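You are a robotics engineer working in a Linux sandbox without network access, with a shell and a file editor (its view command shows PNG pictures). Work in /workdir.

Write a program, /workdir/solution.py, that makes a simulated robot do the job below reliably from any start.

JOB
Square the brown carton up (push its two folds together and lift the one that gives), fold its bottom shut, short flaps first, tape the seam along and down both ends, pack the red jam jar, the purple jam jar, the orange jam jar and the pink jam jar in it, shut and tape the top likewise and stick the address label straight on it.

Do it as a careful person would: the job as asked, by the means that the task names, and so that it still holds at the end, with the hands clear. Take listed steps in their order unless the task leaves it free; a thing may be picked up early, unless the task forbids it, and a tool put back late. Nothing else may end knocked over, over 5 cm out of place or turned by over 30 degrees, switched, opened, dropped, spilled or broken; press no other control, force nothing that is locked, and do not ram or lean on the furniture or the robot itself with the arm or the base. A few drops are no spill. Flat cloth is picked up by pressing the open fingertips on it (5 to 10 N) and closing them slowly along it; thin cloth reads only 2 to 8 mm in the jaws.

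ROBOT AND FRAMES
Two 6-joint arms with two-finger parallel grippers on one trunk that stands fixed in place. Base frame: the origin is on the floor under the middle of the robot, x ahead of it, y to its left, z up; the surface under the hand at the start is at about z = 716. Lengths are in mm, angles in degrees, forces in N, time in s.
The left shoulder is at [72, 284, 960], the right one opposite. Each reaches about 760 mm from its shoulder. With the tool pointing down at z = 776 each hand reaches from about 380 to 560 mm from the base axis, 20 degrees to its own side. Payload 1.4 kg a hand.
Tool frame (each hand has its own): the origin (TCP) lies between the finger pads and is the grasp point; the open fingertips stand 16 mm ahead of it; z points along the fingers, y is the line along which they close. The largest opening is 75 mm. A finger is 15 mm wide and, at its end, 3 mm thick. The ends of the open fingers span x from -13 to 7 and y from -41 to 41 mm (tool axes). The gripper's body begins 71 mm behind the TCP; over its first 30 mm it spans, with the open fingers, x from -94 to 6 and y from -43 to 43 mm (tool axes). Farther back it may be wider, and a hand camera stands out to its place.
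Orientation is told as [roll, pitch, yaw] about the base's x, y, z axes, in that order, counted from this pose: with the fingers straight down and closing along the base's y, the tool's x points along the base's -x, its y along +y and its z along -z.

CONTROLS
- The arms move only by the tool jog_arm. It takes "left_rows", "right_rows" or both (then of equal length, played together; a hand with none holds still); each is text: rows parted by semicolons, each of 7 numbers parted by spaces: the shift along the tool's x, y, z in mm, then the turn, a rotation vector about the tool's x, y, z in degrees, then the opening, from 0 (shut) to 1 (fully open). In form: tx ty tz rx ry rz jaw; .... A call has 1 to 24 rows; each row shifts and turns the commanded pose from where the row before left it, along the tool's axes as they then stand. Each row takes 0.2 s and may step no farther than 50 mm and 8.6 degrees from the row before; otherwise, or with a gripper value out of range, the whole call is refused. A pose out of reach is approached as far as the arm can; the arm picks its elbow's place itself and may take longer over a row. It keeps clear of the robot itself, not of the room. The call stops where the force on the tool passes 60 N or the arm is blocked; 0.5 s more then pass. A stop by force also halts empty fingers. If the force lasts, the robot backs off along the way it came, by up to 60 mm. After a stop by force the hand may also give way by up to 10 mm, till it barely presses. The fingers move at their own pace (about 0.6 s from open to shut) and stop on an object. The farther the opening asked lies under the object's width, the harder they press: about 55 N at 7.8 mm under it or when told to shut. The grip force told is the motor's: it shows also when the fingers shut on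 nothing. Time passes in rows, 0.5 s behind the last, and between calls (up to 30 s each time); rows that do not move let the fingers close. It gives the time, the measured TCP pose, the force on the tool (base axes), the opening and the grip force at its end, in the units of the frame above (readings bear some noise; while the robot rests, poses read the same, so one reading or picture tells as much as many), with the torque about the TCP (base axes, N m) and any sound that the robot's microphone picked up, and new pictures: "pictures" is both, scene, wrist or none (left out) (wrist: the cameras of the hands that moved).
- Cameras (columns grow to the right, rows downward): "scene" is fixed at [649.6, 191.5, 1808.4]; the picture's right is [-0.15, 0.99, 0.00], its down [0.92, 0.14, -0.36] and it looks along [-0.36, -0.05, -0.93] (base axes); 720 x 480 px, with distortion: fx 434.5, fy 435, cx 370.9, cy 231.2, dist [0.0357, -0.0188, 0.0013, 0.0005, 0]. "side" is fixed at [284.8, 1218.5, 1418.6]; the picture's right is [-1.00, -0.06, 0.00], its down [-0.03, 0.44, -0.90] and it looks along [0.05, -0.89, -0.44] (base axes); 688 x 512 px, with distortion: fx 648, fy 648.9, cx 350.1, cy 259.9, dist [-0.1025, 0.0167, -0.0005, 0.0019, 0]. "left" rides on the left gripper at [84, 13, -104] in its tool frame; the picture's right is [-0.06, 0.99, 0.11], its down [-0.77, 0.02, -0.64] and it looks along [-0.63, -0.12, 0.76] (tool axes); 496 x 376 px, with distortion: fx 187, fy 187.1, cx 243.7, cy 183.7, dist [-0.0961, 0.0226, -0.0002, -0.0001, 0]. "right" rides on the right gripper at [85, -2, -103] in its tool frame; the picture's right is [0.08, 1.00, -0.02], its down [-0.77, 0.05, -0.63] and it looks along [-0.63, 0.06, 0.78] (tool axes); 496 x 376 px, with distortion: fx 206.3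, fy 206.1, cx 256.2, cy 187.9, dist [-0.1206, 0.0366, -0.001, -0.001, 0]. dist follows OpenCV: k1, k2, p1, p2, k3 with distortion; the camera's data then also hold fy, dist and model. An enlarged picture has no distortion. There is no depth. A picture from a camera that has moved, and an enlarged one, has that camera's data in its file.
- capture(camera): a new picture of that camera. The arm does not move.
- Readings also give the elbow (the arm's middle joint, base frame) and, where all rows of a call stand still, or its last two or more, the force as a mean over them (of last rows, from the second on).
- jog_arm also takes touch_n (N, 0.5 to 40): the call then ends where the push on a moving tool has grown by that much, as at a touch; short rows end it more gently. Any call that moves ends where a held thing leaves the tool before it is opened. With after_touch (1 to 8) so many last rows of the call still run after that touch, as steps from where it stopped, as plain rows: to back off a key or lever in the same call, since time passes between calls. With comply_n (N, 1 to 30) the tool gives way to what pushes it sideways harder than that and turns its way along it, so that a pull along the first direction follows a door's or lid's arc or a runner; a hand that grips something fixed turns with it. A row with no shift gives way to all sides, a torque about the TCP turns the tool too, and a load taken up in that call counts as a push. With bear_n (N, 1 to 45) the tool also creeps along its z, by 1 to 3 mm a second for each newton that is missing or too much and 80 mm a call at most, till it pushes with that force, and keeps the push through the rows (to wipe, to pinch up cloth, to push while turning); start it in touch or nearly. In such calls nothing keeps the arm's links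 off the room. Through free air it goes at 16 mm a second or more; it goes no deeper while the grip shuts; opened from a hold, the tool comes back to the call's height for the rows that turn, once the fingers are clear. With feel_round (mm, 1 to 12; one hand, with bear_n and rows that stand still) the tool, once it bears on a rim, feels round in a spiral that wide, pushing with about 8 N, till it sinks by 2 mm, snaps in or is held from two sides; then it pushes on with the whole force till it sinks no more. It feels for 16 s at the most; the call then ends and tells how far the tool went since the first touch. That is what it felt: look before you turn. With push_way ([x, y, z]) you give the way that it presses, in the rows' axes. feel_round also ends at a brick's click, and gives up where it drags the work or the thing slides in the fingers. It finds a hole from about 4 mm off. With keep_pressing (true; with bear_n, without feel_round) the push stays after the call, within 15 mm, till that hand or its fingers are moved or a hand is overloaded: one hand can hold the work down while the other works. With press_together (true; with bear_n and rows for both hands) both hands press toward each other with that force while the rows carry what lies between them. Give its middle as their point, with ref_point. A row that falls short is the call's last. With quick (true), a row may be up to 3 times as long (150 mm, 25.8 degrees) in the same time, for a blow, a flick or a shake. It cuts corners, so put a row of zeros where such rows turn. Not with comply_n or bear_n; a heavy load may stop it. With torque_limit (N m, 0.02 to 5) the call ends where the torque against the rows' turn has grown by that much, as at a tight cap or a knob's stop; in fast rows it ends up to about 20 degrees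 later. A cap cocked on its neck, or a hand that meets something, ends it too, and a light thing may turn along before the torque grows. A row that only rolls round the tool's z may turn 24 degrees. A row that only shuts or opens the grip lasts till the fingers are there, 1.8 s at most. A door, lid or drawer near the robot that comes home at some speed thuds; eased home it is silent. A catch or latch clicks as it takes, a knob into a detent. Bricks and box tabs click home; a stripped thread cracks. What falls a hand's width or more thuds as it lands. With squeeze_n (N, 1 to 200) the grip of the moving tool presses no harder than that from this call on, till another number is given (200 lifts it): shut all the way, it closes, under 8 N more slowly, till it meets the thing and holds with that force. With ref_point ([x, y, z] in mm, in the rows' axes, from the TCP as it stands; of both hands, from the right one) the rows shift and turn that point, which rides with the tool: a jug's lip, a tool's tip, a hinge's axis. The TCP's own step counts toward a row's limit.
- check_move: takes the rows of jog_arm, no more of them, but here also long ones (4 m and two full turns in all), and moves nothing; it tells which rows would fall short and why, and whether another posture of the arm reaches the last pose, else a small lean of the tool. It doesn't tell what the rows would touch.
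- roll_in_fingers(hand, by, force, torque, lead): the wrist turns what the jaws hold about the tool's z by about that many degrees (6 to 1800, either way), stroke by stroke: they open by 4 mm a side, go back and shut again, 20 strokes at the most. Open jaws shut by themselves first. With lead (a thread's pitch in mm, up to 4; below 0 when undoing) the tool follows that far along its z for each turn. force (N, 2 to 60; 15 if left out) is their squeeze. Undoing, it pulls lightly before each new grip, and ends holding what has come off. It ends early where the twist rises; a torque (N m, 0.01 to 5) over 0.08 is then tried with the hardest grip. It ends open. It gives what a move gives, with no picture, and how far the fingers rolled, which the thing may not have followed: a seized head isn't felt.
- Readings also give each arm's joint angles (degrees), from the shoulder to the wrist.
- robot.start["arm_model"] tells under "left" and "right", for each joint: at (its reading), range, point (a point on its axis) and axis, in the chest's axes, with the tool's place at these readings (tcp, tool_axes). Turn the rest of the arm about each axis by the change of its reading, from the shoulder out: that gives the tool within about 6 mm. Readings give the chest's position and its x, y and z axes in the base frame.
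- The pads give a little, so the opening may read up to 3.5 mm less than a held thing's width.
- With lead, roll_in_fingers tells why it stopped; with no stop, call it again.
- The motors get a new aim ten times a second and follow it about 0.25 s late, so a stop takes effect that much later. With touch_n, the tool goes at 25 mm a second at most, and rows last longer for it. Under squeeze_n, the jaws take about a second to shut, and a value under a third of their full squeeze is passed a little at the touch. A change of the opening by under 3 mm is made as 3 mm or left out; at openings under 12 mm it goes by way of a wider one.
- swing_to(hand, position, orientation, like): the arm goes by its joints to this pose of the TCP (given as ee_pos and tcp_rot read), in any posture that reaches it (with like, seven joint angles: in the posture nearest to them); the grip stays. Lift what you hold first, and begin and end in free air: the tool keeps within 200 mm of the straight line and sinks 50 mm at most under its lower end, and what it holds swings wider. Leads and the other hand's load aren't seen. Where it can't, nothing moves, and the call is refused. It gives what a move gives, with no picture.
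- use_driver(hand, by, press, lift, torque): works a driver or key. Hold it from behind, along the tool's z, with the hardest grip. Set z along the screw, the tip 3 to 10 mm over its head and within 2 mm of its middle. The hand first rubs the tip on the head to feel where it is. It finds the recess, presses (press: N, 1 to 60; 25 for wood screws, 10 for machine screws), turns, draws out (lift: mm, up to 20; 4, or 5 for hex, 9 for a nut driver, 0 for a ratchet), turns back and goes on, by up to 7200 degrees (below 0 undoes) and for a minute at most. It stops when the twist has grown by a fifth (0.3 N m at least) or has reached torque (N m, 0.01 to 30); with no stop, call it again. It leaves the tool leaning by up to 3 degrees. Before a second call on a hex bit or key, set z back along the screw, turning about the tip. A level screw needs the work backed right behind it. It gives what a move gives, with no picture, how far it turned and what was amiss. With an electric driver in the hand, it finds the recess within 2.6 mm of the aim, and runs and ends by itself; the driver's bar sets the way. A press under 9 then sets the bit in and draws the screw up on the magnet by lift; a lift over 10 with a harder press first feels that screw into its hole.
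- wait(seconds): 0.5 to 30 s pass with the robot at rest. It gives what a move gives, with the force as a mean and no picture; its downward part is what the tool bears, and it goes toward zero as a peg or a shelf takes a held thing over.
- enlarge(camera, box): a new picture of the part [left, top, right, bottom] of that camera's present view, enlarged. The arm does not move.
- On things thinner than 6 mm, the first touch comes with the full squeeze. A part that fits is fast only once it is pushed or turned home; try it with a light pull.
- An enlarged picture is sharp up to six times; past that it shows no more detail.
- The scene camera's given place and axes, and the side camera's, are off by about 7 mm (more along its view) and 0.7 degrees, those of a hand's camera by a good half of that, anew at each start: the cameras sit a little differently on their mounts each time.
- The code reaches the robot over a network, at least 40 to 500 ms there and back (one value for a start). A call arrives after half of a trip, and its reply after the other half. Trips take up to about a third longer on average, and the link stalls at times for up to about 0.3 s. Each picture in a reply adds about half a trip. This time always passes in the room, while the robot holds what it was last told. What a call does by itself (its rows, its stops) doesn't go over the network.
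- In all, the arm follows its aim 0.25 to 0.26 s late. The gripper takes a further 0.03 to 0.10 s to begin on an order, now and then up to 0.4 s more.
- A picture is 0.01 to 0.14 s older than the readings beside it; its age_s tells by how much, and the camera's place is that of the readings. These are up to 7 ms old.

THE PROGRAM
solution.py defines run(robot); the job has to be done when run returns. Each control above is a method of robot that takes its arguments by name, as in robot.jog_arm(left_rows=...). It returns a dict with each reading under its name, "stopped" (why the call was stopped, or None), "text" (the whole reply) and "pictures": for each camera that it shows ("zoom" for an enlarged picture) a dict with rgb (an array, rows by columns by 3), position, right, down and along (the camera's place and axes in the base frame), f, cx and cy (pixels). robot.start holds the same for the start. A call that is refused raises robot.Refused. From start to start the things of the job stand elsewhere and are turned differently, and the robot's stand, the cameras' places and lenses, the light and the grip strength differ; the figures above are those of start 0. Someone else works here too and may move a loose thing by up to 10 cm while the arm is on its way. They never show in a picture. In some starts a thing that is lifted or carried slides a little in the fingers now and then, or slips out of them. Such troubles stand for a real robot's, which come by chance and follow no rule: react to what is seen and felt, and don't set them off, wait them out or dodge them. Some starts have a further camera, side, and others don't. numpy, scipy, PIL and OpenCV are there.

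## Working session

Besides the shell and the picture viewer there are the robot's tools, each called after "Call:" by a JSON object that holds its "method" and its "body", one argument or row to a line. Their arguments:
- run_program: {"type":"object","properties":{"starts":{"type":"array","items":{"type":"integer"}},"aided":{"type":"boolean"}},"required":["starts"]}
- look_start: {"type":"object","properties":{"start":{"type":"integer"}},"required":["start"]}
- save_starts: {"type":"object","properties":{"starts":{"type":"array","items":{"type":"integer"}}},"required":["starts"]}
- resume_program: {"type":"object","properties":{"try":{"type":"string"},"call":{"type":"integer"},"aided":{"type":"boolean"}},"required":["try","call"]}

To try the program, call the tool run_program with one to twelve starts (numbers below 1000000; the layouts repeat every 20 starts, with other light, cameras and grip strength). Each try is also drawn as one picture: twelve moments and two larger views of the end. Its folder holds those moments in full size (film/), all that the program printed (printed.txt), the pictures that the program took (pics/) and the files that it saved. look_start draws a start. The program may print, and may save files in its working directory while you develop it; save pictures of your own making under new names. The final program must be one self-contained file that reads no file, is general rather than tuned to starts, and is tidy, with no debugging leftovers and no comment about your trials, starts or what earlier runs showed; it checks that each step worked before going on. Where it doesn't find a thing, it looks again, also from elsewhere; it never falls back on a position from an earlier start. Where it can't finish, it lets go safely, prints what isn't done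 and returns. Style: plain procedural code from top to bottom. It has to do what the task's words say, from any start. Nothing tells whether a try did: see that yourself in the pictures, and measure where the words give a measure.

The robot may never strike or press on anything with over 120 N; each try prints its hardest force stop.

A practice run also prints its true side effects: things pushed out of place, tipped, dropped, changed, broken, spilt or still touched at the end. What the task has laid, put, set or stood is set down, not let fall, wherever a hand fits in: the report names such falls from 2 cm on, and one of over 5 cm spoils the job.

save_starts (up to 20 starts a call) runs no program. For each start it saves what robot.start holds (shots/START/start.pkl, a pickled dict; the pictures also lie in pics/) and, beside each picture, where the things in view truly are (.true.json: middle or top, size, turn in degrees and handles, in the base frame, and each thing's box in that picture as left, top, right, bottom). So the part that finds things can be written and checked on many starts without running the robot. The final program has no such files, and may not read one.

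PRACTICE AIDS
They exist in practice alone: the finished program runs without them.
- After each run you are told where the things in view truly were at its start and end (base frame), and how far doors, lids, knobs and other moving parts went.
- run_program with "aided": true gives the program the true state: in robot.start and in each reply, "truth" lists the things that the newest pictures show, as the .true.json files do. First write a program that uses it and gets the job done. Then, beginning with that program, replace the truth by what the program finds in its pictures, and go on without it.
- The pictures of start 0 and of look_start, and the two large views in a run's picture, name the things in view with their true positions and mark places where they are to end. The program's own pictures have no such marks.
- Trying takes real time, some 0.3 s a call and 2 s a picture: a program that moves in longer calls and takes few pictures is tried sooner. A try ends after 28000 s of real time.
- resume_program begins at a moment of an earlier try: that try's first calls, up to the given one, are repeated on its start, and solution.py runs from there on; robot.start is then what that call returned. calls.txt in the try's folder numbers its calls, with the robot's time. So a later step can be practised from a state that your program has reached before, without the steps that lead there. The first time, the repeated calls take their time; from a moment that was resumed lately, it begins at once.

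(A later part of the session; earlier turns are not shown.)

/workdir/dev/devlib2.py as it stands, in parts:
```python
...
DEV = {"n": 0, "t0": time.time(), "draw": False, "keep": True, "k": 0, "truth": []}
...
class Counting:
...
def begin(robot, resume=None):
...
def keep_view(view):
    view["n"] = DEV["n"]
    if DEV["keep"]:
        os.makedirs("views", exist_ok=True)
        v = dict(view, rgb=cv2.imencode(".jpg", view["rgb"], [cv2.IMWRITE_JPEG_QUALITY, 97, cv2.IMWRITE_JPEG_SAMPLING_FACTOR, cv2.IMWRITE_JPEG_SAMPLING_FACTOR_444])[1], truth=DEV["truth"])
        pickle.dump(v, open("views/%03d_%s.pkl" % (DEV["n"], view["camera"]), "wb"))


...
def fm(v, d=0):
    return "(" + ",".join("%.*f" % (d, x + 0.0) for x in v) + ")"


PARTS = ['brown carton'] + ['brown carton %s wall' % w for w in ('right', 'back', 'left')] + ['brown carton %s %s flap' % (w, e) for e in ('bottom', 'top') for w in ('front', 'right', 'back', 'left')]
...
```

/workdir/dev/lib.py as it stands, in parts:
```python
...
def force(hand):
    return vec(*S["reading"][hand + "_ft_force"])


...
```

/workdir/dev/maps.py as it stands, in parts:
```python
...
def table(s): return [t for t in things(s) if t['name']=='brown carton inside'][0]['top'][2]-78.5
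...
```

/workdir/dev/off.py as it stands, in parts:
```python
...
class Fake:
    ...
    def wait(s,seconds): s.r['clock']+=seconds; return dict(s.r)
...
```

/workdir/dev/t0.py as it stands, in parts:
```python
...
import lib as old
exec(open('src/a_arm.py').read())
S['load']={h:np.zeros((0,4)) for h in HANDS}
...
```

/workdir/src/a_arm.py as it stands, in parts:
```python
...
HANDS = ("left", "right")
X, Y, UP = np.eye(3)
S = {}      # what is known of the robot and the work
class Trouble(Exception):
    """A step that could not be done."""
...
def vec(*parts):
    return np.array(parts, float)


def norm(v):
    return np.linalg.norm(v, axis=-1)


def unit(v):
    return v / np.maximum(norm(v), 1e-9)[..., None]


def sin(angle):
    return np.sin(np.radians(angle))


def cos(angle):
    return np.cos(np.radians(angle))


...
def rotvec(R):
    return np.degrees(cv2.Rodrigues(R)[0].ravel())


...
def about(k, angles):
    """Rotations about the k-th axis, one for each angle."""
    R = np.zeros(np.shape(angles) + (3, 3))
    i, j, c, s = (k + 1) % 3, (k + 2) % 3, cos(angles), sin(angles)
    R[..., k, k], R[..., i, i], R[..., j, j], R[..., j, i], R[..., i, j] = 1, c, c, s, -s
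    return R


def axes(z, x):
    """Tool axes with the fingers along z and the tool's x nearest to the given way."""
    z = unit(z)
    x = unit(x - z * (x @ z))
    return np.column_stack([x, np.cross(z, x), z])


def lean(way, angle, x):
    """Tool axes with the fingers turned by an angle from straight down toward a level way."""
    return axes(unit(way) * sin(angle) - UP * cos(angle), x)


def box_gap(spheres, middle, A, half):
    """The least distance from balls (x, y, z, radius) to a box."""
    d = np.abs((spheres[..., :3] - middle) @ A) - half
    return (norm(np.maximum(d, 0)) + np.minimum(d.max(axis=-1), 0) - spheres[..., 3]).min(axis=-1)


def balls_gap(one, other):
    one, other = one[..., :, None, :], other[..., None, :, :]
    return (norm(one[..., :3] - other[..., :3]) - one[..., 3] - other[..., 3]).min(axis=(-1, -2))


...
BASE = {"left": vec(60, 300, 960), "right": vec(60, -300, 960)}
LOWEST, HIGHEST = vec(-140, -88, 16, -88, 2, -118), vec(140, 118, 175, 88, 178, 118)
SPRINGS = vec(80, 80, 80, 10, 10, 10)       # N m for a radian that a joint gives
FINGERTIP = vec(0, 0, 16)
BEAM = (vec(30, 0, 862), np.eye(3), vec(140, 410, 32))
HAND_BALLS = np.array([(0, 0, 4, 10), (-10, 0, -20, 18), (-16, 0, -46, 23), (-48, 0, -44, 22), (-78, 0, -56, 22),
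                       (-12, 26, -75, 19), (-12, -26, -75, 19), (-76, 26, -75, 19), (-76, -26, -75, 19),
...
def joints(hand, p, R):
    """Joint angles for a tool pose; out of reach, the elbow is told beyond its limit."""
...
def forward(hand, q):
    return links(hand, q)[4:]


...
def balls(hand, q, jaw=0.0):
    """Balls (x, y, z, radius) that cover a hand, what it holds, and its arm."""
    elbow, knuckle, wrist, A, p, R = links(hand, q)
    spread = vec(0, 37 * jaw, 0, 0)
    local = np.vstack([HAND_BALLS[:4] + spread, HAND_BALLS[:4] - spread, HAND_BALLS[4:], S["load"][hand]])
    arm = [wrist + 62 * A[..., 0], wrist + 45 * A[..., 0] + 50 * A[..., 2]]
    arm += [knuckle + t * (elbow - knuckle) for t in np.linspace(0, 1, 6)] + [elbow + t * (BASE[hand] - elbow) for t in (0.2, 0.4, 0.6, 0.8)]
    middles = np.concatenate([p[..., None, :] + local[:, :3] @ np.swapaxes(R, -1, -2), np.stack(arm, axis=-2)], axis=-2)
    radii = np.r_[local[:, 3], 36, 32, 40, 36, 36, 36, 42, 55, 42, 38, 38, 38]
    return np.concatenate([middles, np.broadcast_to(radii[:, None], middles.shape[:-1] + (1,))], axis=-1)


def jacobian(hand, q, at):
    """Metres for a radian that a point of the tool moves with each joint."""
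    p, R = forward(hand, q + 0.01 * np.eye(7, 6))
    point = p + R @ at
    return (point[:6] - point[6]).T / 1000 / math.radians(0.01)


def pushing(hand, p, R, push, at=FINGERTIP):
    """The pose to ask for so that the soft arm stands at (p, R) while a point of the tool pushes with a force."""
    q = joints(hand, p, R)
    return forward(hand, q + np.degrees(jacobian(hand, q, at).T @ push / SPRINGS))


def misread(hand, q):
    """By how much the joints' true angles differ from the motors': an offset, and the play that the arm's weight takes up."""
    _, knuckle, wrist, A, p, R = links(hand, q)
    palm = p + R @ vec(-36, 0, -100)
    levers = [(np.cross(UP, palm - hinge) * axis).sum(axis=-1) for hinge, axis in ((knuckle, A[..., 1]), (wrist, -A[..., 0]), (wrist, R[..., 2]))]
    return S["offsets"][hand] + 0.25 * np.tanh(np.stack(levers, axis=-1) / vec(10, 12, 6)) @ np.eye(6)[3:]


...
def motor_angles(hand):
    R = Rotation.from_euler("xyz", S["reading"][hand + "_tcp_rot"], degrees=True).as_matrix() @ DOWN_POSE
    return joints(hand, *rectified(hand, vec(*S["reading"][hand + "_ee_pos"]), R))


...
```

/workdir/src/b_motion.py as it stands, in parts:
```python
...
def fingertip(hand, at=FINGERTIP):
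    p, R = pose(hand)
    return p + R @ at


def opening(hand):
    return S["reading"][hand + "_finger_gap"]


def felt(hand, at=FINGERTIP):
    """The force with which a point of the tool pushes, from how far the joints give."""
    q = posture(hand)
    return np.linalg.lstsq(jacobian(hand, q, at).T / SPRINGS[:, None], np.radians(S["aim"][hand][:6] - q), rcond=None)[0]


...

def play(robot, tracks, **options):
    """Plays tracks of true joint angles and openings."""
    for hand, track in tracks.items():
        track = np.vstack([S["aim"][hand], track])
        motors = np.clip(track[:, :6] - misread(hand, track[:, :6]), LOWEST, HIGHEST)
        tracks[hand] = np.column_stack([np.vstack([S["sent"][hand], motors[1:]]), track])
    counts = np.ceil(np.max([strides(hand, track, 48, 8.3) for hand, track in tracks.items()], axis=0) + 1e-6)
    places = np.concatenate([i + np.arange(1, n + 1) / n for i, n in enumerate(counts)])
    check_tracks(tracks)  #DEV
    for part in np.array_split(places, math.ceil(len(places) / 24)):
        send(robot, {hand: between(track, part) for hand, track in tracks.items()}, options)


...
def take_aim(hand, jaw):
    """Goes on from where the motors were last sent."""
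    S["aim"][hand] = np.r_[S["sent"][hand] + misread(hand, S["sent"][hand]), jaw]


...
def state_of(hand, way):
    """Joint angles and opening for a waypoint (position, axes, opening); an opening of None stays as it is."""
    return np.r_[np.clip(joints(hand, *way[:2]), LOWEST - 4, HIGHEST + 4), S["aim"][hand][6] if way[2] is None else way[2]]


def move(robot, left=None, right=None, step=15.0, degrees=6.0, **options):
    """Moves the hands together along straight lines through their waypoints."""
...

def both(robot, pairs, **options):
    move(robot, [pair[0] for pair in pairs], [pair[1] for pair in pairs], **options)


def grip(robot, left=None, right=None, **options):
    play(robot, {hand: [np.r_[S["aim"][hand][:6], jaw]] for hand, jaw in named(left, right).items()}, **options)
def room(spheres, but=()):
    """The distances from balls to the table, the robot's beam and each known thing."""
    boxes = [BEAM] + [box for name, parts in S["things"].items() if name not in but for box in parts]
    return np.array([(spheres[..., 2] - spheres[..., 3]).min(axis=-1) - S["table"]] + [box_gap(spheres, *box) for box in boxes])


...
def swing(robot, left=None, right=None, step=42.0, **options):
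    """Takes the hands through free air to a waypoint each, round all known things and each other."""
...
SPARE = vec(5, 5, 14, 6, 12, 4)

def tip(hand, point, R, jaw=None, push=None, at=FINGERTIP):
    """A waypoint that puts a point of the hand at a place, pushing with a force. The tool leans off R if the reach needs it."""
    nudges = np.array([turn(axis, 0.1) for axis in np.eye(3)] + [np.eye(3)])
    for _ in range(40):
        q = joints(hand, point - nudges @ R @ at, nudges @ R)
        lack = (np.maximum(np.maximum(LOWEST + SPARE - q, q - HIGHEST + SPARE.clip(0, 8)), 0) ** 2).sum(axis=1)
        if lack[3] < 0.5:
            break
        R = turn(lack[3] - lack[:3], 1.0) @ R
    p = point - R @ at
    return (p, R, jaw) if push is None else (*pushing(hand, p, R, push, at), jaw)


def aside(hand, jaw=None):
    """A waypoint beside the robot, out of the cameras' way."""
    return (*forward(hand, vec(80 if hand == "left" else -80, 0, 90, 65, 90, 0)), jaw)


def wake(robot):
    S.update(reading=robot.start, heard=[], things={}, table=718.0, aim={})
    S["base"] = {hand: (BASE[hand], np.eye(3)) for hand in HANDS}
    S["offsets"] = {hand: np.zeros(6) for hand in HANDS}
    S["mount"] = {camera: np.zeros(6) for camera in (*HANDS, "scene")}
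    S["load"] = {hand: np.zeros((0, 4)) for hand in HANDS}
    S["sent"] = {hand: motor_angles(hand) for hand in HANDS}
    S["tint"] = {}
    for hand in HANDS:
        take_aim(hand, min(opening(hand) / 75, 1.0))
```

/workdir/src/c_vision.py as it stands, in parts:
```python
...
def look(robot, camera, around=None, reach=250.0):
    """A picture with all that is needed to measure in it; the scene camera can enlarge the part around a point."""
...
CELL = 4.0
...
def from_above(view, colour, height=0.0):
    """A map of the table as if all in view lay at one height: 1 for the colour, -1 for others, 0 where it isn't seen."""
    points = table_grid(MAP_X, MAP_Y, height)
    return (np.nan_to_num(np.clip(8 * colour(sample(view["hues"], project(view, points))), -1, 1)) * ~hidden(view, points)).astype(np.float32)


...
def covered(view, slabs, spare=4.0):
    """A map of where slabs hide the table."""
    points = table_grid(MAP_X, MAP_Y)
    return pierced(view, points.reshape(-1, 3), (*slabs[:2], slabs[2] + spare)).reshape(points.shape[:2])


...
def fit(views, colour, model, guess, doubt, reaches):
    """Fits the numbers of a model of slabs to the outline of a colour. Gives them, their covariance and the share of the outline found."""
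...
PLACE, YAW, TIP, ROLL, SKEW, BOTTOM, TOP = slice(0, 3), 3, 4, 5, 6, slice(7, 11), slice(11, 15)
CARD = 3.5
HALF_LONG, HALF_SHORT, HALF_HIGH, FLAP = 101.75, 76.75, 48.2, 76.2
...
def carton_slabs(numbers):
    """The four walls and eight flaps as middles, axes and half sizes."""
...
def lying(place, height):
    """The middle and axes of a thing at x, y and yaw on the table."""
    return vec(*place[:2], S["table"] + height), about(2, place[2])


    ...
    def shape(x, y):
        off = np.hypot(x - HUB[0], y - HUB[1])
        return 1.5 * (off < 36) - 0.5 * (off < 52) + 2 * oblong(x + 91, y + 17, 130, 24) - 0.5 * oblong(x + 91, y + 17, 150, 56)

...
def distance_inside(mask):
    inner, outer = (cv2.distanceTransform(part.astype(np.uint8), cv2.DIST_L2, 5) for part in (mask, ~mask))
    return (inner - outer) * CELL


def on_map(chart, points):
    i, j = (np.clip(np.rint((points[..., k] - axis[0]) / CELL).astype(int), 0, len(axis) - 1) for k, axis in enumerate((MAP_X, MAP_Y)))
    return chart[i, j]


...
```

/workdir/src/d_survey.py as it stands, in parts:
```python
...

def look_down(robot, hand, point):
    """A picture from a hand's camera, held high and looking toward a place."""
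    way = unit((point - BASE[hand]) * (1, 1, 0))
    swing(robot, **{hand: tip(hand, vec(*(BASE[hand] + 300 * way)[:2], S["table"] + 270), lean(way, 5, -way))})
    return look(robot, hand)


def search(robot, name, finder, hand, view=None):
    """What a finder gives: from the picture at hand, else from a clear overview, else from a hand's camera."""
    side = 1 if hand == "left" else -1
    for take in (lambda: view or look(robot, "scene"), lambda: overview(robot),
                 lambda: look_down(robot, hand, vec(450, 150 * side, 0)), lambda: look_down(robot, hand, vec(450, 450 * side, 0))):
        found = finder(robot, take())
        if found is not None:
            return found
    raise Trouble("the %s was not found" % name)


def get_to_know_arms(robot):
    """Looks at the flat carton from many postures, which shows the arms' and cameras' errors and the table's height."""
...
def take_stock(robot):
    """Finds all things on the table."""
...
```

```bash
cd /workdir && python3 - <<'E'
import re
p='src/a_arm.py'; s=open(p).read()
s=s.replace('''    p, R = forward(hand, q + 0.01 * np.eye(7, 6))
    point = p + R @ at
    return (point[:6] - point[6]).T / 1000 / math.radians(0.01)


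def pushing(hand, p, R, push, at=FINGERTIP):
    """The pose to ask for so that the soft arm stands at (p, R) while a point of the tool pushes with a force."""
    q = joints(hand, p, R)
    return forward(hand, q + np.degrees(jacobian(hand, q, at).T @ push / SPRINGS))
''','''    p, R = forward(hand, q[..., None, :] + 0.01 * np.eye(7, 6))
    point = p + R @ at
    return (point[..., :6, :] - point[..., 6:, :]) / 1000 / math.radians(0.01)


def give(hand, q, push, at):
    """By how much the soft joints give when a point of the tool pushes with a force."""
    return np.degrees(jacobian(hand, q, at) @ push / SPRINGS)
''')
s=s.replace('''S["load"][hand]])''','''S["load"][hand][0]])''')
s=s.replace('''HAND_BALLS = ''','''EMPTY = (np.zeros((0, 4)), 0 * UP, FINGERTIP)       # a hand's load: its balls, the force that bears it, and where
HAND_BALLS = ''')
open(p,'w').write(s)
p='src/b_motion.py'; s=open(p).read()
s=s.replace('jacobian(hand, q, at).T / SPRINGS[:, None]','jacobian(hand, q, at) / SPRINGS[:, None]')
s=s.replace('''def play(robot, tracks, **options):''','''def allowance(hand, q):
    """What to add to true joint angles to have the motors' aims."""
    return give(hand, q, *S["load"][hand][1:]) - misread(hand, q)


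def play(robot, tracks, **options):''')
s=s.replace('track[:, :6] - misread(hand, track[:, :6])','track[:, :6] + allowance(hand, track[:, :6])')
s=s.replace('S["sent"][hand] + misread(hand, S["sent"][hand])','S["sent"][hand] - allowance(hand, S["sent"][hand])')
s=s.replace('''def tip(hand, point, R, jaw=None, push=None, at=FINGERTIP):''','''def slack(q):
    """For each joint, the degrees left to its limits beyond what is kept spare."""
    return np.minimum(q - LOWEST - SPARE, HIGHEST - q - SPARE.clip(0, 8))


def tip(hand, point, R, jaw=None, push=0 * UP, at=FINGERTIP):''')
s=s.replace('''        lack = (np.maximum(np.maximum(LOWEST + SPARE - q, q - HIGHEST + SPARE.clip(0, 8)), 0) ** 2).sum(axis=1)''','''        lack = (np.minimum(slack(q), 0) ** 2).sum(axis=1)''')
s=s.replace('''    p = point - R @ at
    return (p, R, jaw) if push is None else (*pushing(hand, p, R, push, at), jaw)''','''    return (*forward(hand, q[3] + give(hand, q[3], push, at)), jaw)''')
s=s.replace('{hand: np.zeros((0, 4)) for hand in HANDS}','{hand: EMPTY for hand in HANDS}')
s=s.replace('''def both(robot, pairs, **options):
    move(robot, [pair[0] for pair in pairs], [pair[1] for pair in pairs], **options)


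''','')
open(p,'w').write(s)
E
cat > src/e_plan.py <<'E'


# ---------------------------------------------------------------- holds, and places that leave room for them

def hold(hand, point, R, jaw=0.0, push=0 * UP, at=FINGERTIP):
    """What a hand is to do, told in the axes of the thing that it works on."""
    return hand, point, R, jaw, push, at


def shifted(holds, by, back=0.0):
    """Holds moved aside and drawn back along the fingers, without their push."""
    return [hold(hand, point + by - back * R[:, 2], R, jaw, at=at) for hand, point, R, jaw, _, at in holds]


def opposed(left, right, squeeze):
    """Two holds that also squeeze along the level line between them."""
    line = unit((right[1] - left[1]) * (1, 1, 0)) * squeeze
    return [(*one[:4], one[4] + side * line, one[5]) for one, side in ((left, 1), (right, -1))]


def waypoints(frame, holds):
    (origin, A), ways = frame, {}
    for hand, point, R, jaw, push, at in holds:
        ways.setdefault(hand, []).append(tip(hand, origin + A @ point, A @ R, jaw, A @ push, at))
    return ways


def reach(robot, frame, holds, **options):
    """Swings the hands to a hold each."""
    swing(robot, **{hand: way[0] for hand, way in waypoints(frame, holds).items()}, **options)


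def work(robot, frame, *stages, step=12.0, **options):
    """Moves the hands through their holds, stage by stage."""
    move(robot, **waypoints(frame, sum(stages, [])), step=step, **options)


def approach(robot, frame, holds, locate):
    """Brings the hands near a thing and looks again from there, till it has stayed where it was. Gives its frame."""
    for _ in range(4):
        reach(robot, frame, holds())
        before, frame = frame, locate(robot)
        if norm(frame[0] - before[0]) < 10 and norm(rotvec(before[1].T @ frame[1])) < 6:
            return frame
    raise Trouble("the thing does not stay in its place")


def sweep(first, last, step=8):
    return np.linspace(first, last, 2 + int(abs(last - first) / step))


def grid(*ranges):
    return np.stack(np.meshgrid(*ranges, indexing="ij"), axis=-1).reshape(-1, len(ranges)).astype(float)


def placed(places, local):
    """Balls given in a thing's own axes, for each x, y and yaw of it on the table."""
    middles = local[:, :3] @ about(2, -places[..., 2]) + (places * (1, 1, 0) + UP * S["table"])[..., None, :]
    return np.concatenate([middles, np.broadcast_to(local[:, 3:], middles.shape[:-1] + (1,))], axis=-1)


def best_place(places, bulk, holds, but=(), cost=0.0):
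    """The place of a thing that leaves most room round its bulk and for the hands at their holds, and that room.
    Degrees to a joint's limit count like millimetres."""
    A, spheres = about(2, places[:, 2]), placed(places, bulk)
    postures = [joints(hand, places * (1, 1, 0) + UP * S["table"] + A @ (point - R @ at), A @ R) for hand, point, R, _, _, at in holds]
    least = np.vstack([room(spheres, but)[1:], (on_map(S["on table"], spheres) + bulk[:, 2]).min(axis=1),
                       *[slack(q).min(axis=1) + 20 for q in postures]]).min(axis=0).clip(None, 30)
    checked = np.zeros(len(places), bool)
    while not checked[best := (least - cost).argmax()]:
        some = np.argsort(np.where(checked, np.inf, cost - least))[:60]
        checked[some] = True
        for q, (hand, _, _, jaw, _, _) in zip(postures, holds):
            least[some] = np.minimum(least[some], room(balls(hand, q[some], jaw), but)[1:].min(axis=0))
    return places[best], least[best]
E
python3 --version
```

```text
Python 3.13.15
```

```bash
cd /workdir && cat > /tmp/a.py <<'E'
exec(open('/workdir/dev/off.py').read())
def hb(point,R,jaw=0,at=FINGERTIP):
    sp=vec(0,37*jaw,0,0); L=np.vstack([HAND_BALLS[1:4]+sp,HAND_BALLS[1:4]-sp,HAND_BALLS[4:]])
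    return np.c_[point-R@at+L[:,:3]@R.T,L[:,3]]
def gap(B,skew,flap=-35):
    x=np.zeros(15); x[2]=1.75; x[SKEW]=skew; x[9]=flap
    g=[box_gap(B,*b) for b in zip(*carton_slabs(x))]; g[4]=99
    return '%3.0f:%d'%(min(g),np.argmin(g))
for z,x in (((.3,.68,-1),-X),((.3,.9,-1),-X),((.3,.68,-1),-X+.5*Y),((0,.7,-1),-X+.5*Y),((.3,.9,-1),-X+.5*Y),((0,1.19,-1),-X)):
  for u,sk in ((75,(2,20,40,65,80)),(30,(23,60,90,110,135)),(-20,(23,60,90,110,135))):
    print(z,x,u,*[gap(hb(vec(u,-108,4),axes(vec(*z),x)),k) for k in sk])
E
python3 /tmp/a.py
```

```text
(0.3, 0.68, -1) [-1. -0. -0.] 75   7:6   8:6  23:5  10:5   5:5
(0.3, 0.68, -1) [-1. -0. -0.] 30   0:7  36:7  13:5   9:5  -1:5
(0.3, 0.68, -1) [-1. -0. -0.] -20  -9:7   3:7  38:7  19:5  11:5
(0.3, 0.9, -1) [-1. -0. -0.] 75  12:6  20:6  21:5  15:5  12:5
(0.3, 0.9, -1) [-1. -0. -0.] 30   8:7  40:5  23:5  15:5   9:5
(0.3, 0.9, -1) [-1. -0. -0.] -20  -4:7  16:7  47:7  29:5  18:5
(0.3, 0.68, -1) [-1.   0.5  0. ] 75  11:6  14:6  22:5  -0:7  14:5
(0.3, 0.68, -1) [-1.   0.5  0. ] 30   5:7  21:7   4:7  24:5   7:5
(0.3, 0.68, -1) [-1.   0.5  0. ] -20  -6:7  14:7  14:7  -1:7  13:5
(0, 0.7, -1) [-1.   0.5  0. ] 75  11:6  15:6  16:5  11:5   5:5
(0, 0.7, -1) [-1.   0.5  0. ] 30   8:7  19:7  23:5   9:5   5:5
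(0, 0.7, -1) [-1.   0.5  0. ] -20  -4:7  30:7  13:7  26:5   6:5
(0.3, 0.9, -1) [-1.   0.5  0. ] 75  15:6  22:5  21:5  18:5  14:5
(0.3, 0.9, -1) [-1.   0.5  0. ] 30  13:7  29:7  20:7  28:5  14:5
(0.3, 0.9, -1) [-1.   0.5  0. ] -20  -1:7  24:7  26:7  17:7  23:5
(0, 1.19, -1) [-1. -0. -0.] 75  15:5  15:5  14:5  10:5   6:5
(0, 1.19, -1) [-1. -0. -0.] 30  17:7  24:5  18:5  12:5  10:5
(0, 1.19, -1) [-1. -0. -0.] -20   2:7  37:7  38:5  24:5  17:5
```

```bash
cd /workdir && cat > src/f_square.py <<'E'


# ---------------------------------------------------------------- keeping track of the carton

def note_carton(numbers):
    S["carton"], S["things"]["carton"] = numbers, list(zip(*carton_slabs(numbers)))


def relocated(view, numbers):
    """The carton's numbers after a search for its shape all round the place where it was."""
    seen, found = from_above(view, card), []
    for turned in range(-40, 41, 8):
        trial = numbers + turned * np.eye(15)[YAW]
        inside = distance_inside(covered(view, carton_slabs(trial), 0))
        weights = np.where(inside > 0, np.where(inside < 20, 1, 0.4), -1.0 * (inside > -20)).astype(np.float32)
        _, score, _, (j, i) = cv2.minMaxLoc(cv2.matchTemplate(np.pad(seen, 45), weights, cv2.TM_CCORR))
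        trial[:2] += vec(i - 45, j - 45) * CELL * (view["eye"][2] - numbers[2]) / (view["eye"][2] - S["table"])
        found.append((score, *trial))
    return vec(*max(found)[1:])


def see_carton(robot, doubt, cameras=(), free=HANDS):
    """Measures the carton's numbers that are in doubt. If it is not plain to see, the free hands make way and look as well."""
    for _ in range(2):
        middle = carton_slabs(S["carton"])[0].mean(axis=0)
        views = [look(robot, "scene", middle, 300)] + [look(robot, camera) for camera in cameras]
        fits = [fit(views, brown, carton_slabs, S["carton"], doubt, (24, 14, 8, 5, 4))]
        if fits[0][2] < 0.8:
            fits.append(fit(views, brown, carton_slabs, relocated(views[0], S["carton"]), doubt, (24, 14, 8, 5, 4)))
        numbers, cover, share = max(fits, key=lambda found: found[2])
        tell_carton(views, numbers, doubt, cover, [f[2] for f in fits])  #DEV
        if share > 0.55 and cover[0, 0] + cover[1, 1] < 16:
            return note_carton(numbers)
        cameras = free
        swing(robot, **{hand: watching(hand, middle) for hand in free})
    raise Trouble("the carton was not found")


def see_lying(robot):
    """The frame of the carton that lies on its front wall."""
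    see_carton(robot, vec(20, 20, 0, 8, 0, 0, 20 * (S["carton"][SKEW] > 5), 0, 2, 10, 2, 0, 2, 2, 2))
    return lying(carton_place(), 0)


def carton_place():
    return S["carton"][[0, 1, YAW]]


# ---------------------------------------------------------------- squaring up

NEAR_PAD = vec(0, 37.5, 6)


def face_holder(force):
    return [hold("left", vec(75, 25, 9), lean(X, 40, -Y - X), 0.0, -UP * force)]


def flap_lifter(angle, force):
    """The open right hand with its near pad against the edge of the upper layer's long flap."""
    inward, onward = vec(0, cos(angle), -sin(angle)), vec(0, sin(angle), cos(angle))
    push = force * (inward + onward * np.interp(angle, (0, 4, 25), (-0.4, 0.3, 0.85)))
    return [hold("right", vec(122, -HALF_HIGH, 9.5) - FLAP * inward, lean(Y, 14 + angle / 4, X), 1.0, push, NEAR_PAD)]


def layer_holder(x, force):
    return [hold("left", vec(x, -110, CARD), axes(vec(0.3, 0.8, -1), 0.3 * Y - X), 0.0, -UP * force)]


def fold_pusher(angle):
    push = vec(-np.interp(angle, (10, 45), (11, 6)), 0, np.interp(angle, (2, 14, 40), (0, 2, 0)))
    return [hold("right", vec(100 + 150 * cos(angle), -100, 150 * sin(angle) - 5), lean(-X, 15, -Y), 0.0, push)]


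def wall_pusher(angle, force):
    part = np.interp(angle, (40, 90), (0, 1))
    point = 100 * X + (150 - 20 * part) * vec(cos(angle), 0, sin(angle)) - (1 - part) * vec(5, 0, 12) - 15 * Y
    push = force * (part * vec(-sin(angle), 0, cos(angle)) - 1.5 * (1 - part) * X)
    return [hold("right", point, lean(-X, 36, 0.5 * X - Y), 0.0, push)]


def squaring_place(places):
    """The best of some places for squaring the flat carton up, and the room there."""
    bulk = grid(np.linspace(-100, 250, 9), np.linspace(-124, 124, 7), [15], [0])
    bulk = np.vstack([bulk * (1, 1, 0.3, 1), *[grid([-103 - rise], np.linspace(-120, 120, 7), [rise], [0]) for rise in (30, 58, 80, 106)]])
    holds = (face_holder(0) + shifted(flap_lifter(0, 0), -12 * Y) + flap_lifter(80, 0) + layer_holder(75, 0) + layer_holder(30, 0)
             + shifted(fold_pusher(2), 16 * X) + fold_pusher(75))
    return best_place(places, bulk, holds, ("carton",), norm((places - carton_place()) * (1, 1, 3)) / 60)


def drag_flat(robot):
    """Slides the flat carton under two fingertips to where both hands can work on it."""
    def fingers(place, down=0.0, onward=vec(0, 0, 0), up=0.0):
        ways = []
        for hand, spot in zip(HANDS, (vec(-35, 25, 8, 0), vec(185, 25, 8, 0))):
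            point, ahead = placed(np.array([place, place + onward / 10]), spot[None])[:, 0, :3]
            push = down * (0.66 * (ahead - point) / max(norm(ahead - point), 2) - UP)
            ways.append(tip(hand, point + UP * up, outward(hand, point), 0.0, push))
        return ways

    goal, most = squaring_place(grid(np.arange(420, 540, 10), np.arange(-90, 240, 10), np.arange(-110, -69, 5)))
    log("flat goal", fm(goal), round(most))  #DEV
    for _ in range(4):
        if squaring_place(carton_place()[None])[1] > min(most - 5, 15):
            return
        swing(robot, *fingers(carton_place(), up=60))
        see_lying(robot)
        start = carton_place()
        stages = [fingers(start, up=30), fingers(start), fingers(start, 6)]
        stages += [fingers(place, 6, goal - start) for place in np.linspace(start, goal, 6)]
        move(robot, *map(list, zip(*stages, fingers(goal, 6), fingers(goal), fingers(goal, up=60))), step=10)
        note_carton(np.r_[goal[:2], S["carton"][2], goal[2], S["carton"][TIP:]])
        see_lying(robot)


def open_folds(robot):
    """Bends up a flap of the upper layer, pins the lower layer there, and pushes the far fold in and up."""
    beside = shifted(flap_lifter(0, 0), -12 * Y)
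    hover = shifted(face_holder(0) + beside, 45 * UP)
    frame = approach(robot, lying(carton_place(), 0), hover, see_lying)
    work(robot, frame, hover, face_holder(0) + beside, face_holder(20) + beside)
    work(robot, frame, flap_lifter(0, 0), *[flap_lifter(angle, 4) for angle in (0, *sweep(4, 80))], step=7)
    peek(robot, "lifted")  #DEV
    work(robot, frame, face_holder(20) + flap_lifter(60, 0), face_holder(0) + shifted(flap_lifter(45, 0), vec(0, -15, 15)),
         shifted(face_holder(0) + flap_lifter(45, 0), vec(0, 0, 70)))
    S["carton"][BOTTOM][2] = -40
    beside = shifted(fold_pusher(2), 16 * X)
    hover = shifted(layer_holder(75, 0), 0, 50) + shifted(beside, 45 * UP)
    frame = approach(robot, see_lying(robot), hover, see_lying)
    work(robot, frame, hover, layer_holder(75, 0) + beside, layer_holder(75, 22) + shifted(fold_pusher(2), -3 * UP))
    peek(robot, "pinned")  #DEV
    work(robot, frame, *map(fold_pusher, sweep(2, 75)), step=7)
    peek(robot, "opened")  #DEV
    work(robot, frame, layer_holder(75, 22) + shifted(fold_pusher(65), 70 * X), layer_holder(75, 0), shifted(layer_holder(75, 0), 0, 50))
    S["carton"][SKEW] = 28


def set_creases(robot):
    """Pushes the half-open carton far over and holds it there, so that it springs back to square."""
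    skew = S["carton"][SKEW]
    beside = shifted(wall_pusher(skew, 0), 35 * X)
    hover = shifted(layer_holder(30, 0), 0, 50) + shifted(beside, 30 * UP)
    frame = approach(robot, lying(carton_place(), 0), hover, see_lying)
    work(robot, frame, hover, layer_holder(30, 0) + beside, layer_holder(30, 22) + wall_pusher(skew, 0))
    work(robot, frame, *[wall_pusher(angle, 4) for angle in sweep(skew, 140)])
    peek(robot, "over")  #DEV
    robot.wait(seconds=25)
    work(robot, frame, *[wall_pusher(angle, 2) for angle in sweep(132, 84)], shifted(wall_pusher(75, 0), 60 * X))
    work(robot, frame, layer_holder(30, 0), shifted(layer_holder(30, 0), 0, 50))
    S["carton"][SKEW] = 88


def square_up(robot):
    for _ in range(8):
        see_lying(robot)
        if S["carton"][SKEW] > 78:
            return
        if S["carton"][SKEW] > 17:
            set_creases(robot)
        else:
            drag_flat(robot)
            open_folds(robot)
    raise Trouble("the carton does not stay square")
E
python3 - <<'E'
p='src/d_survey.py'; s=open(p).read()
a=s.index('def look_down'); b=s.index('def search')
s=s[:a]+'''def watching(hand, point):
    """A waypoint from which a hand's camera, held high, looks toward a place."""
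    way = unit((point - BASE[hand]) * (1, 1, 0))
    return tip(hand, vec(*(BASE[hand] + 270 * way)[:2], S["table"] + 290), lean(way, 5, -way))


def look_down(robot, hand, point):
    swing(robot, **{hand: watching(hand, point)})
    return look(robot, hand)


'''+s[b:]
open(p,'w').write(s)
p='src/b_motion.py'; s=open(p).read()
s=s.replace('''def aside(''','''def outward(hand, point):
    """Tool axes that lean away from the arm's base, the more the farther off a point is."""
    way = (point - BASE[hand]) * (1, 1, 0)
    return lean(way, np.interp(norm(way), (400, 600), (0, 30)), -way)


def aside(''')
open(p,'w').write(s)
p='src/e_plan.py'; s=open(p).read()
s=s.replace('holds())','holds)')
open(p,'w').write(s)
E
cat >> dev/devlib2.py <<'E'


def best_true(numbers):
    """The truth, told in the same labels as the given numbers."""
    T = {}
    for t in DEV.get("truths", []): T.update({k["name"]: k for k in t})
    k = [i for i, n in enumerate(PARTS) if n in T]
    if len(k) < 4: return None
    P = np.array([T[PARTS[i]]["centre"] for i in k], float)
    ang = np.array([T[n].get("now", 0.0) if n in T else np.nan for n in PARTS], float)
    sk = np.nanmean([ang[1], 180 - ang[2], ang[3]]) if np.isfinite(ang[1:4]).any() else numbers[SKEW]
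    best = None
    for walls, swap, skew in (((0, 1, 2, 3), 0, sk), ((2, 3, 0, 1), 0, sk), ((0, 3, 2, 1), 1, 180 - sk), ((2, 1, 0, 3), 1, 180 - sk)):
        src = list(walls) + [4 + 4 * swap + w for w in walls] + [8 - 4 * swap + w for w in walls]
        x = np.r_[numbers[:6], skew, np.nan_to_num(ang[src[4:]])]
        mine = [src.index(i) for i in k]
        r = least_squares(lambda y: np.r_[(carton_slabs(np.r_[y, x[6:]])[0][mine] - P).ravel(), (y[5] - numbers[5]) * .05], x[:6])
        c = norm(carton_slabs(x)[0][mine] - P).mean() + 3 * np.sqrt(r.cost / len(k))
        if best is None or c < best[0]: best = c, np.r_[r.x, skew, ang[src[4:]]]
    return best[1]


def brief(x):
    return fm(x[:3]) + " y%.0f t%.0f r%.0f sk%.0f " % tuple(x[3:7]) + fm(x[7:11]) + fm(x[11:])


def tell_carton(views, numbers, doubt, cover, shares):
    DEV["truths"] = [v["truth"] for v in views]
    t = best_true(numbers)
    with open("fits.pkl", "ab") as fh:
        pickle.dump(([(v["n"], v["camera"]) for v in views], S["carton"].copy(), doubt, numbers, t), fh)
    log("see", len(views), brief(numbers), fm(shares, 2), "sd%.1f" % np.sqrt(cover[0, 0] + cover[1, 1]), "" if t is None else "ERR " + brief(numbers - t))


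def hands():
    return " ".join("%s%s F%s g%.0f" % (h[0].upper(), fm(fingertip(h) - UP * S["table"]), fm(felt(h)), opening(h)) for h in HANDS)


def peek(robot, tag, cams=("scene",)):
    if not DEV.get("peek", True) or "truth" not in robot.start:
        return log("@", tag, hands())
    DEV["truths"] = [look(robot, c, *((carton_slabs(S["carton"])[0].mean(axis=0), 300) if c == "scene" else ()))["truth"] for c in cams]
    t = best_true(S["carton"])
    log("@", tag, "" if t is None else brief(t), hands())
E
sed -i 's/^    view\["n"\] = DEV\["n"\]$/    view["n"], view["truth"] = DEV["n"], DEV["truth"]/' dev/devlib2.py
cat > dev/d1.py <<'E'


def run(robot):
    robot = begin(robot); wake(robot)
    try:
        get_to_know_arms(robot)
        take_stock(robot)
        note_carton(S["carton"])
        square_up(robot)
    except Trouble as t:
        print("TROUBLE", t)
    print("calls", DEV["n"], "real", round(time.time() - DEV["t0"]))
E
cat > dev/dry2.py <<'E'
exec(open('/workdir/dev/off.py').read())
def setup(s):
    R=Fake(s); S.clear(); S.update(pickle.load(open(f'/workdir/out/lay{s}.pkl','rb'))); S['load']={h:EMPTY for h in HANDS}; S['reading']=R.r
    S['sent']={h:motor_angles(h) for h in HANDS}; [take_aim(h,0) for h in HANDS]; note_carton(S['carton']); DEV['n']=0
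    return Counting(R)
see_carton=lambda robot,*a,**k: note_carton(S['carton'])
peek=lambda *a:None
after_call=lambda r:None
LOG=[]
log=lambda *a: LOG.append('[%d]'%DEV['n']+' '.join(map(str,a)).strip())
if __name__=='__main__':
  for s in eval(sys.argv[2]) if len(sys.argv)>2 else range(20):
    robot=setup(s); LOG.clear(); t=time.time()
    try: exec(sys.argv[1])
    except Trouble as e:
        import traceback; LOG.append('TROUBLE %s %s'%(e,[(f.name,f.lineno) for f in traceback.extract_tb(e.__traceback__)[2:-1]]))
    print(s,'%.0fs'%(time.time()-t),*LOG)
E
python3 dev/dry2.py "square_up(robot)"
```

```text
0 3s [0]flat goal (460,-50,-75) 30
1 5s [0]flat goal (470,-40,-95) 5 [9]!! BEAM left 13 / 14 0 [10]!! BEAM left 18 / 19 -4 [13]!! BEAM left 0 / 29 -4 [15]!! BEAM left 0 / 6 0 [16]!! BEAM left 18 / 19 -3 [21]!! BEAM left 0 / 18 -3
2 10s [0]flat goal (520,70,-70) 16
3 3s [0]flat goal (460,-80,-75) 10 [13]!! BEAM left 19 / 20 -4 [16]!! BEAM left 1 / 30 -4
4 4s [0]flat goal (460,-40,-75) 30
5 5s [0]flat goal (500,160,-90) 4
6 3s [0]flat goal (480,90,-100) 12 [10]!! BEAM left 18 / 19 -9 [13]!! BEAM left 1 / 29 -9 [16]!! BEAM left 18 / 19 -6 [21]!! BEAM left 0 / 18 -6
7 4s [0]flat goal (450,-60,-70) 10
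8 4s [0]flat goal (480,50,-100) 13 [13]!! BEAM left 18 / 19 5 [19]!! BEAM left 0 / 18 5
9 4s [0]flat goal (490,70,-95) 2
10 9s [0]flat goal (520,180,-80) 4
11 3s [0]flat goal (460,-80,-75) 6 [12]!! BEAM left 19 / 20 -3 [15]!! BEAM left 0 / 30 -3 [18]!! BEAM left 18 / 19 4 [23]!! BEAM left 0 / 18 4
12 3s [0]flat goal (450,-70,-80) 6 [10]!! BEAM left 15 / 16 -4 [11]!! BEAM left 0 / 19 -4 [14]!! BEAM left 28 / 29 -4 [16]!! BEAM left 4 / 5 -12 [17]!! BEAM left 1 / 18 -12 [22]!! BEAM left 16 / 17 -12
13 4s [0]flat goal (440,120,-70) -8 [17]!! BEAM left 5 / 6 -7 [18]!! BEAM left 0 / 16 -7 [24]!! BEAM left 14 / 15 -7
14 3s [0]flat goal (470,-10,-95) 10 [9]!! BEAM left 16 / 17 -3 [10]!! BEAM left 18 / 19 -5 [13]!! BEAM left 0 / 29 -5 [15]!! BEAM left 0 / 6 -3 [16]!! BEAM left 18 / 19 -5 [21]!! BEAM left 0 / 18 -5
15 4s [0]flat goal (490,40,-95) 22
16 4s [0]flat goal (470,-10,-95) 7 [9]!! BEAM left 16 / 17 -4 [10]!! BEAM left 18 / 19 -9 [13]!! BEAM left 1 / 29 -9 [15]!! BEAM left 0 / 6 -4 [16]!! BEAM left 18 / 19 -8 [21]!! BEAM left 0 / 18 -8
17 4s [0]flat goal (460,-40,-100) 8 [9]!! BEAM left 13 / 14 -9 [10]!! BEAM left 18 / 19 -16 [13]!! BEAM left 1 / 29 -16 [15]!! BEAM left 0 / 6 -9 [16]!! BEAM left 18 / 19 -12 [21]!! BEAM left 0 / 18 -12
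18 3s [0]flat goal (480,80,-105) 0 [5]!! ARMS 14 / 15 4 [6]!! ARMS 10 / 25 -5 [7]!! ARMS 18 / 19 -2 [8]!! ARMS 0 / 15 -2 [9]!! BEAM left 14 / 15 4 [10]!! BEAM left 19 / 20 -17 [13]!! BEAM left 1 / 30 -17 [15]!! BEAM left 0 / 6 4 [16]!! BEAM left 19 / 20 -12 [21]!! BEAM left 0 / 19 -12
19 3s [0]flat goal (500,140,-105) 6 [5]!! ARMS 25 / 26 -17 [7]!! ARMS 4 / 19 -20 [8]!! ARMS 0 / 14 -12 [10]!! BEAM left 18 / 19 2 [13]!! BEAM left 0 / 30 2
```

```bash
cd /workdir && cat > /tmp/a.py <<'E'
__name__='x'; exec(open('/workdir/dev/dry2.py').read())
setup(19)
def show(place,holds,height=0):
    W=waypoints(lying(vec(*place),height),holds); Q={h:state_of(h,w[0]) for h,w in W.items()}; B={h:balls(h,q[:6],q[6]) for h,q in Q.items()}
    o=[]
    for h in B: 
        g=box_gap(B[h][:,None],*BEAM); o+=[h[0],fm(Q[h][:6]),'beam %.0f:%d'%(g.min(),g.argmin())]
    if len(B)==2:
        g=norm(B['left'][:,None,:3]-B['right'][None,:,:3])-B['left'][:,None,3]-B['right'][None,:,3]; o+=['arms %.0f'%g.min(),np.array(np.unravel_index(g.argmin(),g.shape))]
    print(place,*o)
for pl in ((500,140,-105),(480,50,-90),(460,-80,-75)):
    show(pl,face_holder(20)+flap_lifter(0,4)); show(pl,face_holder(20)+flap_lifter(80,4))
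    for z in ((.3,.8,-1),(.3,.68,-1),(.5,.6,-1)):
        show(pl,[hold('left',vec(75,-110,3.5),axes(vec(*z),.3*Y-X),0,-22*UP)])
E
python3 /tmp/a.py; sed -n '/^def show/,/print(place/p' /tmp/a.py > /tmp/show.py; python3 - <<'E'
s=open('/workdir/dev/dry2.py').read()
open('/workdir/dev/dry2.py','w').write(s.replace("if __name__",open('/tmp/show.py').read()+"if __name__"))
E
```

```text
(500, 140, -105) l (-18,74,61,49,118,36) beam 42:30 r (53,63,64,46,106,-23) beam 52:30 arms 9 [24 19]
(500, 140, -105) l (-18,74,61,49,118,36) beam 42:30 r (52,56,66,44,122,-26) beam 58:30 arms -17 [24 19]
(500, 140, -105) l (-46,39,157,-29,90,76) beam 2:21
(500, 140, -105) l (-44,36,155,-21,92,77) beam 17:21
(500, 140, -105) l (-36,35,156,-20,102,83) beam 29:21
(480, 50, -90) l (-27,71,71,33,114,7) beam 45:30 r (43,43,104,18,101,-48) beam 67:30 arms 42 [22 19]
(480, 50, -90) l (-27,71,71,33,114,7) beam 45:30 r (42,33,107,11,112,-52) beam 73:30 arms 53 [21  8]
(480, 50, -90) l (-64,49,125,-5,76,48) beam 10:21
(480, 50, -90) l (-62,48,125,-1,79,48) beam 21:21
(480, 50, -90) l (-59,45,132,-7,86,53) beam 23:21
(460, -80, -75) l (-39,80,59,32,104,-21) beam 37:30 r (21,31,128,1,91,-85) beam 74:30 arms 77 [19  7]
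(460, -80, -75) l (-39,80,59,32,104,-21) beam 37:30 r (21,18,132,-7,92,-85) beam 79:30 arms 76 [21  8]
(460, -80, -75) l (-72,85,51,42,69,23) beam 9:23
(460, -80, -75) l (-71,83,53,42,72,24) beam 18:23
(460, -80, -75) l (-70,72,77,26,76,30) beam 26:22
```

```bash
cd /workdir && cat > /tmp/a.py <<'E'
exec(open('/workdir/dev/off.py').read())
def hb(point,R,jaw=0,at=FINGERTIP):
    sp=vec(0,37*jaw,0,0); L=np.vstack([HAND_BALLS[1:4]+sp,HAND_BALLS[1:4]-sp,HAND_BALLS[4:]])
    return np.c_[point-R@at+L[:,:3]@R.T,L[:,3]]
def gap(B,skew,flap=-40):
    x=np.zeros(15); x[2]=1.75; x[SKEW]=skew; x[9]=flap
    g=[box_gap(B,*b) for b in zip(*carton_slabs(x))]; g[4]=99
    return '%3.0f:%d'%(min(g),np.argmin(g))
for z,x in (((.5,.6,-1),-X+.3*Y),((.5,.7,-1),-X+.3*Y),((.5,.7,-1),-X+.6*Y),((.4,.7,-1),-X+.4*Y)):
  for u,sk in ((78,(2,10,20,40,65,75)),(45,(23,28,60,90,110,125,135)),(30,(23,28,60,90,110,125,135))):
    print(z,x,u,*[gap(hb(vec(u,-111,4),axes(vec(*z),x)),k) for k in sk])
E
python3 /tmp/a.py
```

```text
(0.5, 0.6, -1) [-1.   0.3  0. ] 78  16:6  12:7  14:6  16:7  -6:7   4:7
(0.5, 0.6, -1) [-1.   0.3  0. ] 45   4:7   7:7  12:7  -3:7  19:5   1:5   2:5
(0.5, 0.6, -1) [-1.   0.3  0. ] 30   3:7   5:7  24:7  -7:7   9:7   8:5  -1:5
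(0.5, 0.7, -1) [-1.   0.3  0. ] 78  18:7  14:7  19:7  19:7   2:7  10:7
(0.5, 0.7, -1) [-1.   0.3  0. ] 45   8:7  10:7  15:7   5:7  22:5   6:5   6:5
(0.5, 0.7, -1) [-1.   0.3  0. ] 30   7:7   9:7  26:7   1:7  14:7  12:5   5:5
(0.5, 0.7, -1) [-1.   0.6  0. ] 78  18:7  14:7  20:7  18:7 -10:7   5:7
(0.5, 0.7, -1) [-1.   0.6  0. ] 45  10:7  13:7  10:7  -0:7  26:5  10:5   7:5
(0.5, 0.7, -1) [-1.   0.6  0. ] 30   9:7  12:7  22:7 -10:7  17:7  14:5   9:5
(0.4, 0.7, -1) [-1.   0.4  0. ] 78  19:6  16:7  22:6  22:7   3:7  14:7
(0.4, 0.7, -1) [-1.   0.4  0. ] 45   9:7  13:7  14:7  10:7  21:5   7:5   5:5
(0.4, 0.7, -1) [-1.   0.4  0. ] 30   8:7  11:7  25:7   3:7  24:7  10:5   8:5
```

```bash
cd /workdir && sed -i 's/^for z,x in .*/for z,x in (((.4,.68,-1),-X),((.5,.68,-1),-X-.2*Y),((.4,.68,-1),-X+.15*Y)):/' /tmp/a.py && python3 /tmp/a.py && python3 - <<'E'
p='src/e_plan.py'; s=open(p).read()
a=s.index('def best_place')
s=s[:a]+'''def best_place(places, bulk, stages, but=(), cost=0.0):
    """The place of a thing that leaves most room round its bulk and for the hands at the stages of a step, and that room.
    Degrees to a joint's limit count like millimetres."""
    A, spheres = about(2, places[:, 2]), placed(places, bulk)

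    def postures(hand, point, R, jaw, push, at):
        q = joints(hand, places * (1, 1, 0) + UP * S["table"] + A @ (point - R @ at), A @ R)
        return hand, q + give(hand, q, push * UP, at), jaw

    stages = [[postures(*one) for one in stage] for stage in stages]
    least = np.vstack([room(spheres, but)[1:], (on_map(S["on table"], spheres) + bulk[:, 2]).min(axis=1),
                       *[slack(q).min(axis=1) + 20 for stage in stages for _, q, _ in stage]]).min(axis=0).clip(None, 30)
    checked = np.zeros(len(places), bool)
    while not checked[best := (least - cost).argmax()]:
        some = np.argsort(np.where(checked, np.inf, cost - least))[:60]
        checked[some] = True
        for stage in stages:
            arms = [balls(hand, q[some], jaw) for hand, q, jaw in stage]
            gaps = [room(arm, but)[1:] for arm in arms] + [balls_gap(arms[0], arm) for arm in arms[1:]]
            least[some] = np.vstack([least[some], *gaps]).min(axis=0)
    return places[best], least[best]
'''
open(p,'w').write(s)
p='src/f_square.py'; s=open(p).read()
s=s.replace('vec(x, -110, CARD), axes(vec(0.3, 0.8, -1), 0.3 * Y - X)','vec(x, -111, CARD), axes(vec(0.4, 0.68, -1), 0.15 * Y - X)')
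s=s.replace('layer_holder(75','layer_holder(78')
a=s.index('    holds = (face_holder(0)'); b=s.index('def drag_flat')
s=s[:a]+'''    stages = [face_holder(20) + shifted(flap_lifter(0, 0), -12 * Y), face_holder(20) + flap_lifter(80, 0),
              layer_holder(78, 22) + shifted(fold_pusher(2), 16 * X), fold_pusher(75), layer_holder(30, 22)]
    return best_place(places, bulk, stages, ("carton",), norm((places - carton_place()) * (1, 1, 3)) / 60)


'''+s[b:]
s=s.replace('[rise], [0])','[rise], [-8])')
open(p,'w').write(s)
E
python3 dev/dry2.py "square_up(robot)"
```

```text
(0.4, 0.68, -1) [-1. -0. -0.] 78  16:6  16:7  15:6  23:5  16:5  11:5
(0.4, 0.68, -1) [-1. -0. -0.] 45   4:7   7:7  28:7  14:5   9:5   2:5   2:5
(0.4, 0.68, -1) [-1. -0. -0.] 30   3:7   6:7  35:7  22:5  13:5   8:5   1:5
(0.5, 0.68, -1) [-1.  -0.2 -0. ] 78  13:6  13:7  13:6  21:7  15:5   9:5
(0.5, 0.68, -1) [-1.  -0.2 -0. ] 45   1:7   5:7  35:7  12:5   4:5   4:5  -3:5
(0.5, 0.68, -1) [-1.  -0.2 -0. ] 30   1:7   2:7  27:7  20:5   1:5   2:5  -2:5
(0.4, 0.68, -1) [-1.   0.1  0. ] 78  17:6  16:7  17:6  23:5  14:7  15:5
(0.4, 0.68, -1) [-1.   0.1  0. ] 45   6:7   9:7  22:7  18:7  14:5   3:5   3:5
(0.4, 0.68, -1) [-1.   0.1  0. ] 30   5:7   8:7  30:7  14:7  19:5   8:5   3:5
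0 4s [0]flat goal (470,-60,-75) 22
1 4s [0]flat goal (490,-70,-70) 10
2 8s [0]flat goal (520,70,-70) 16
3 4s [0]flat goal (440,-50,-70) 11
4 6s [0]flat goal (490,-20,-80) 30
5 5s [0]flat goal (500,160,-90) 7
6 5s [0]flat goal (480,110,-85) 13
7 4s [0]flat goal (480,-30,-95) 13
8 4s [0]flat goal (490,60,-95) 15
9 5s [0]flat goal (480,80,-95) 8
10 8s [0]flat goal (510,190,-80) 4
11 5s [0]flat goal (460,-60,-75) 13
12 6s [0]flat goal (470,-70,-85) 12
13 4s [0]flat goal (440,110,-70) -8 [18]!! BEAM left 15 / 16 -2 [24]!! BEAM left 0 / 15 -2
14 4s [0]flat goal (480,0,-95) 12
15 5s [0]flat goal (490,40,-90) 21
16 5s [0]flat goal (480,10,-90) 11
17 7s [0]flat goal (460,-20,-85) 6
18 4s [0]flat goal (470,70,-95) -5 [10]!! BEAM left 18 / 19 -3 [13]!! BEAM left 0 / 29 -3 [16]!! BEAM left 18 / 19 -2 [21]!! BEAM left 0 / 18 -2
19 4s [0]flat goal (470,160,-95) 5
```

```bash
cd /workdir && ./mk dev/d1.py
```

```text
(no output)
```

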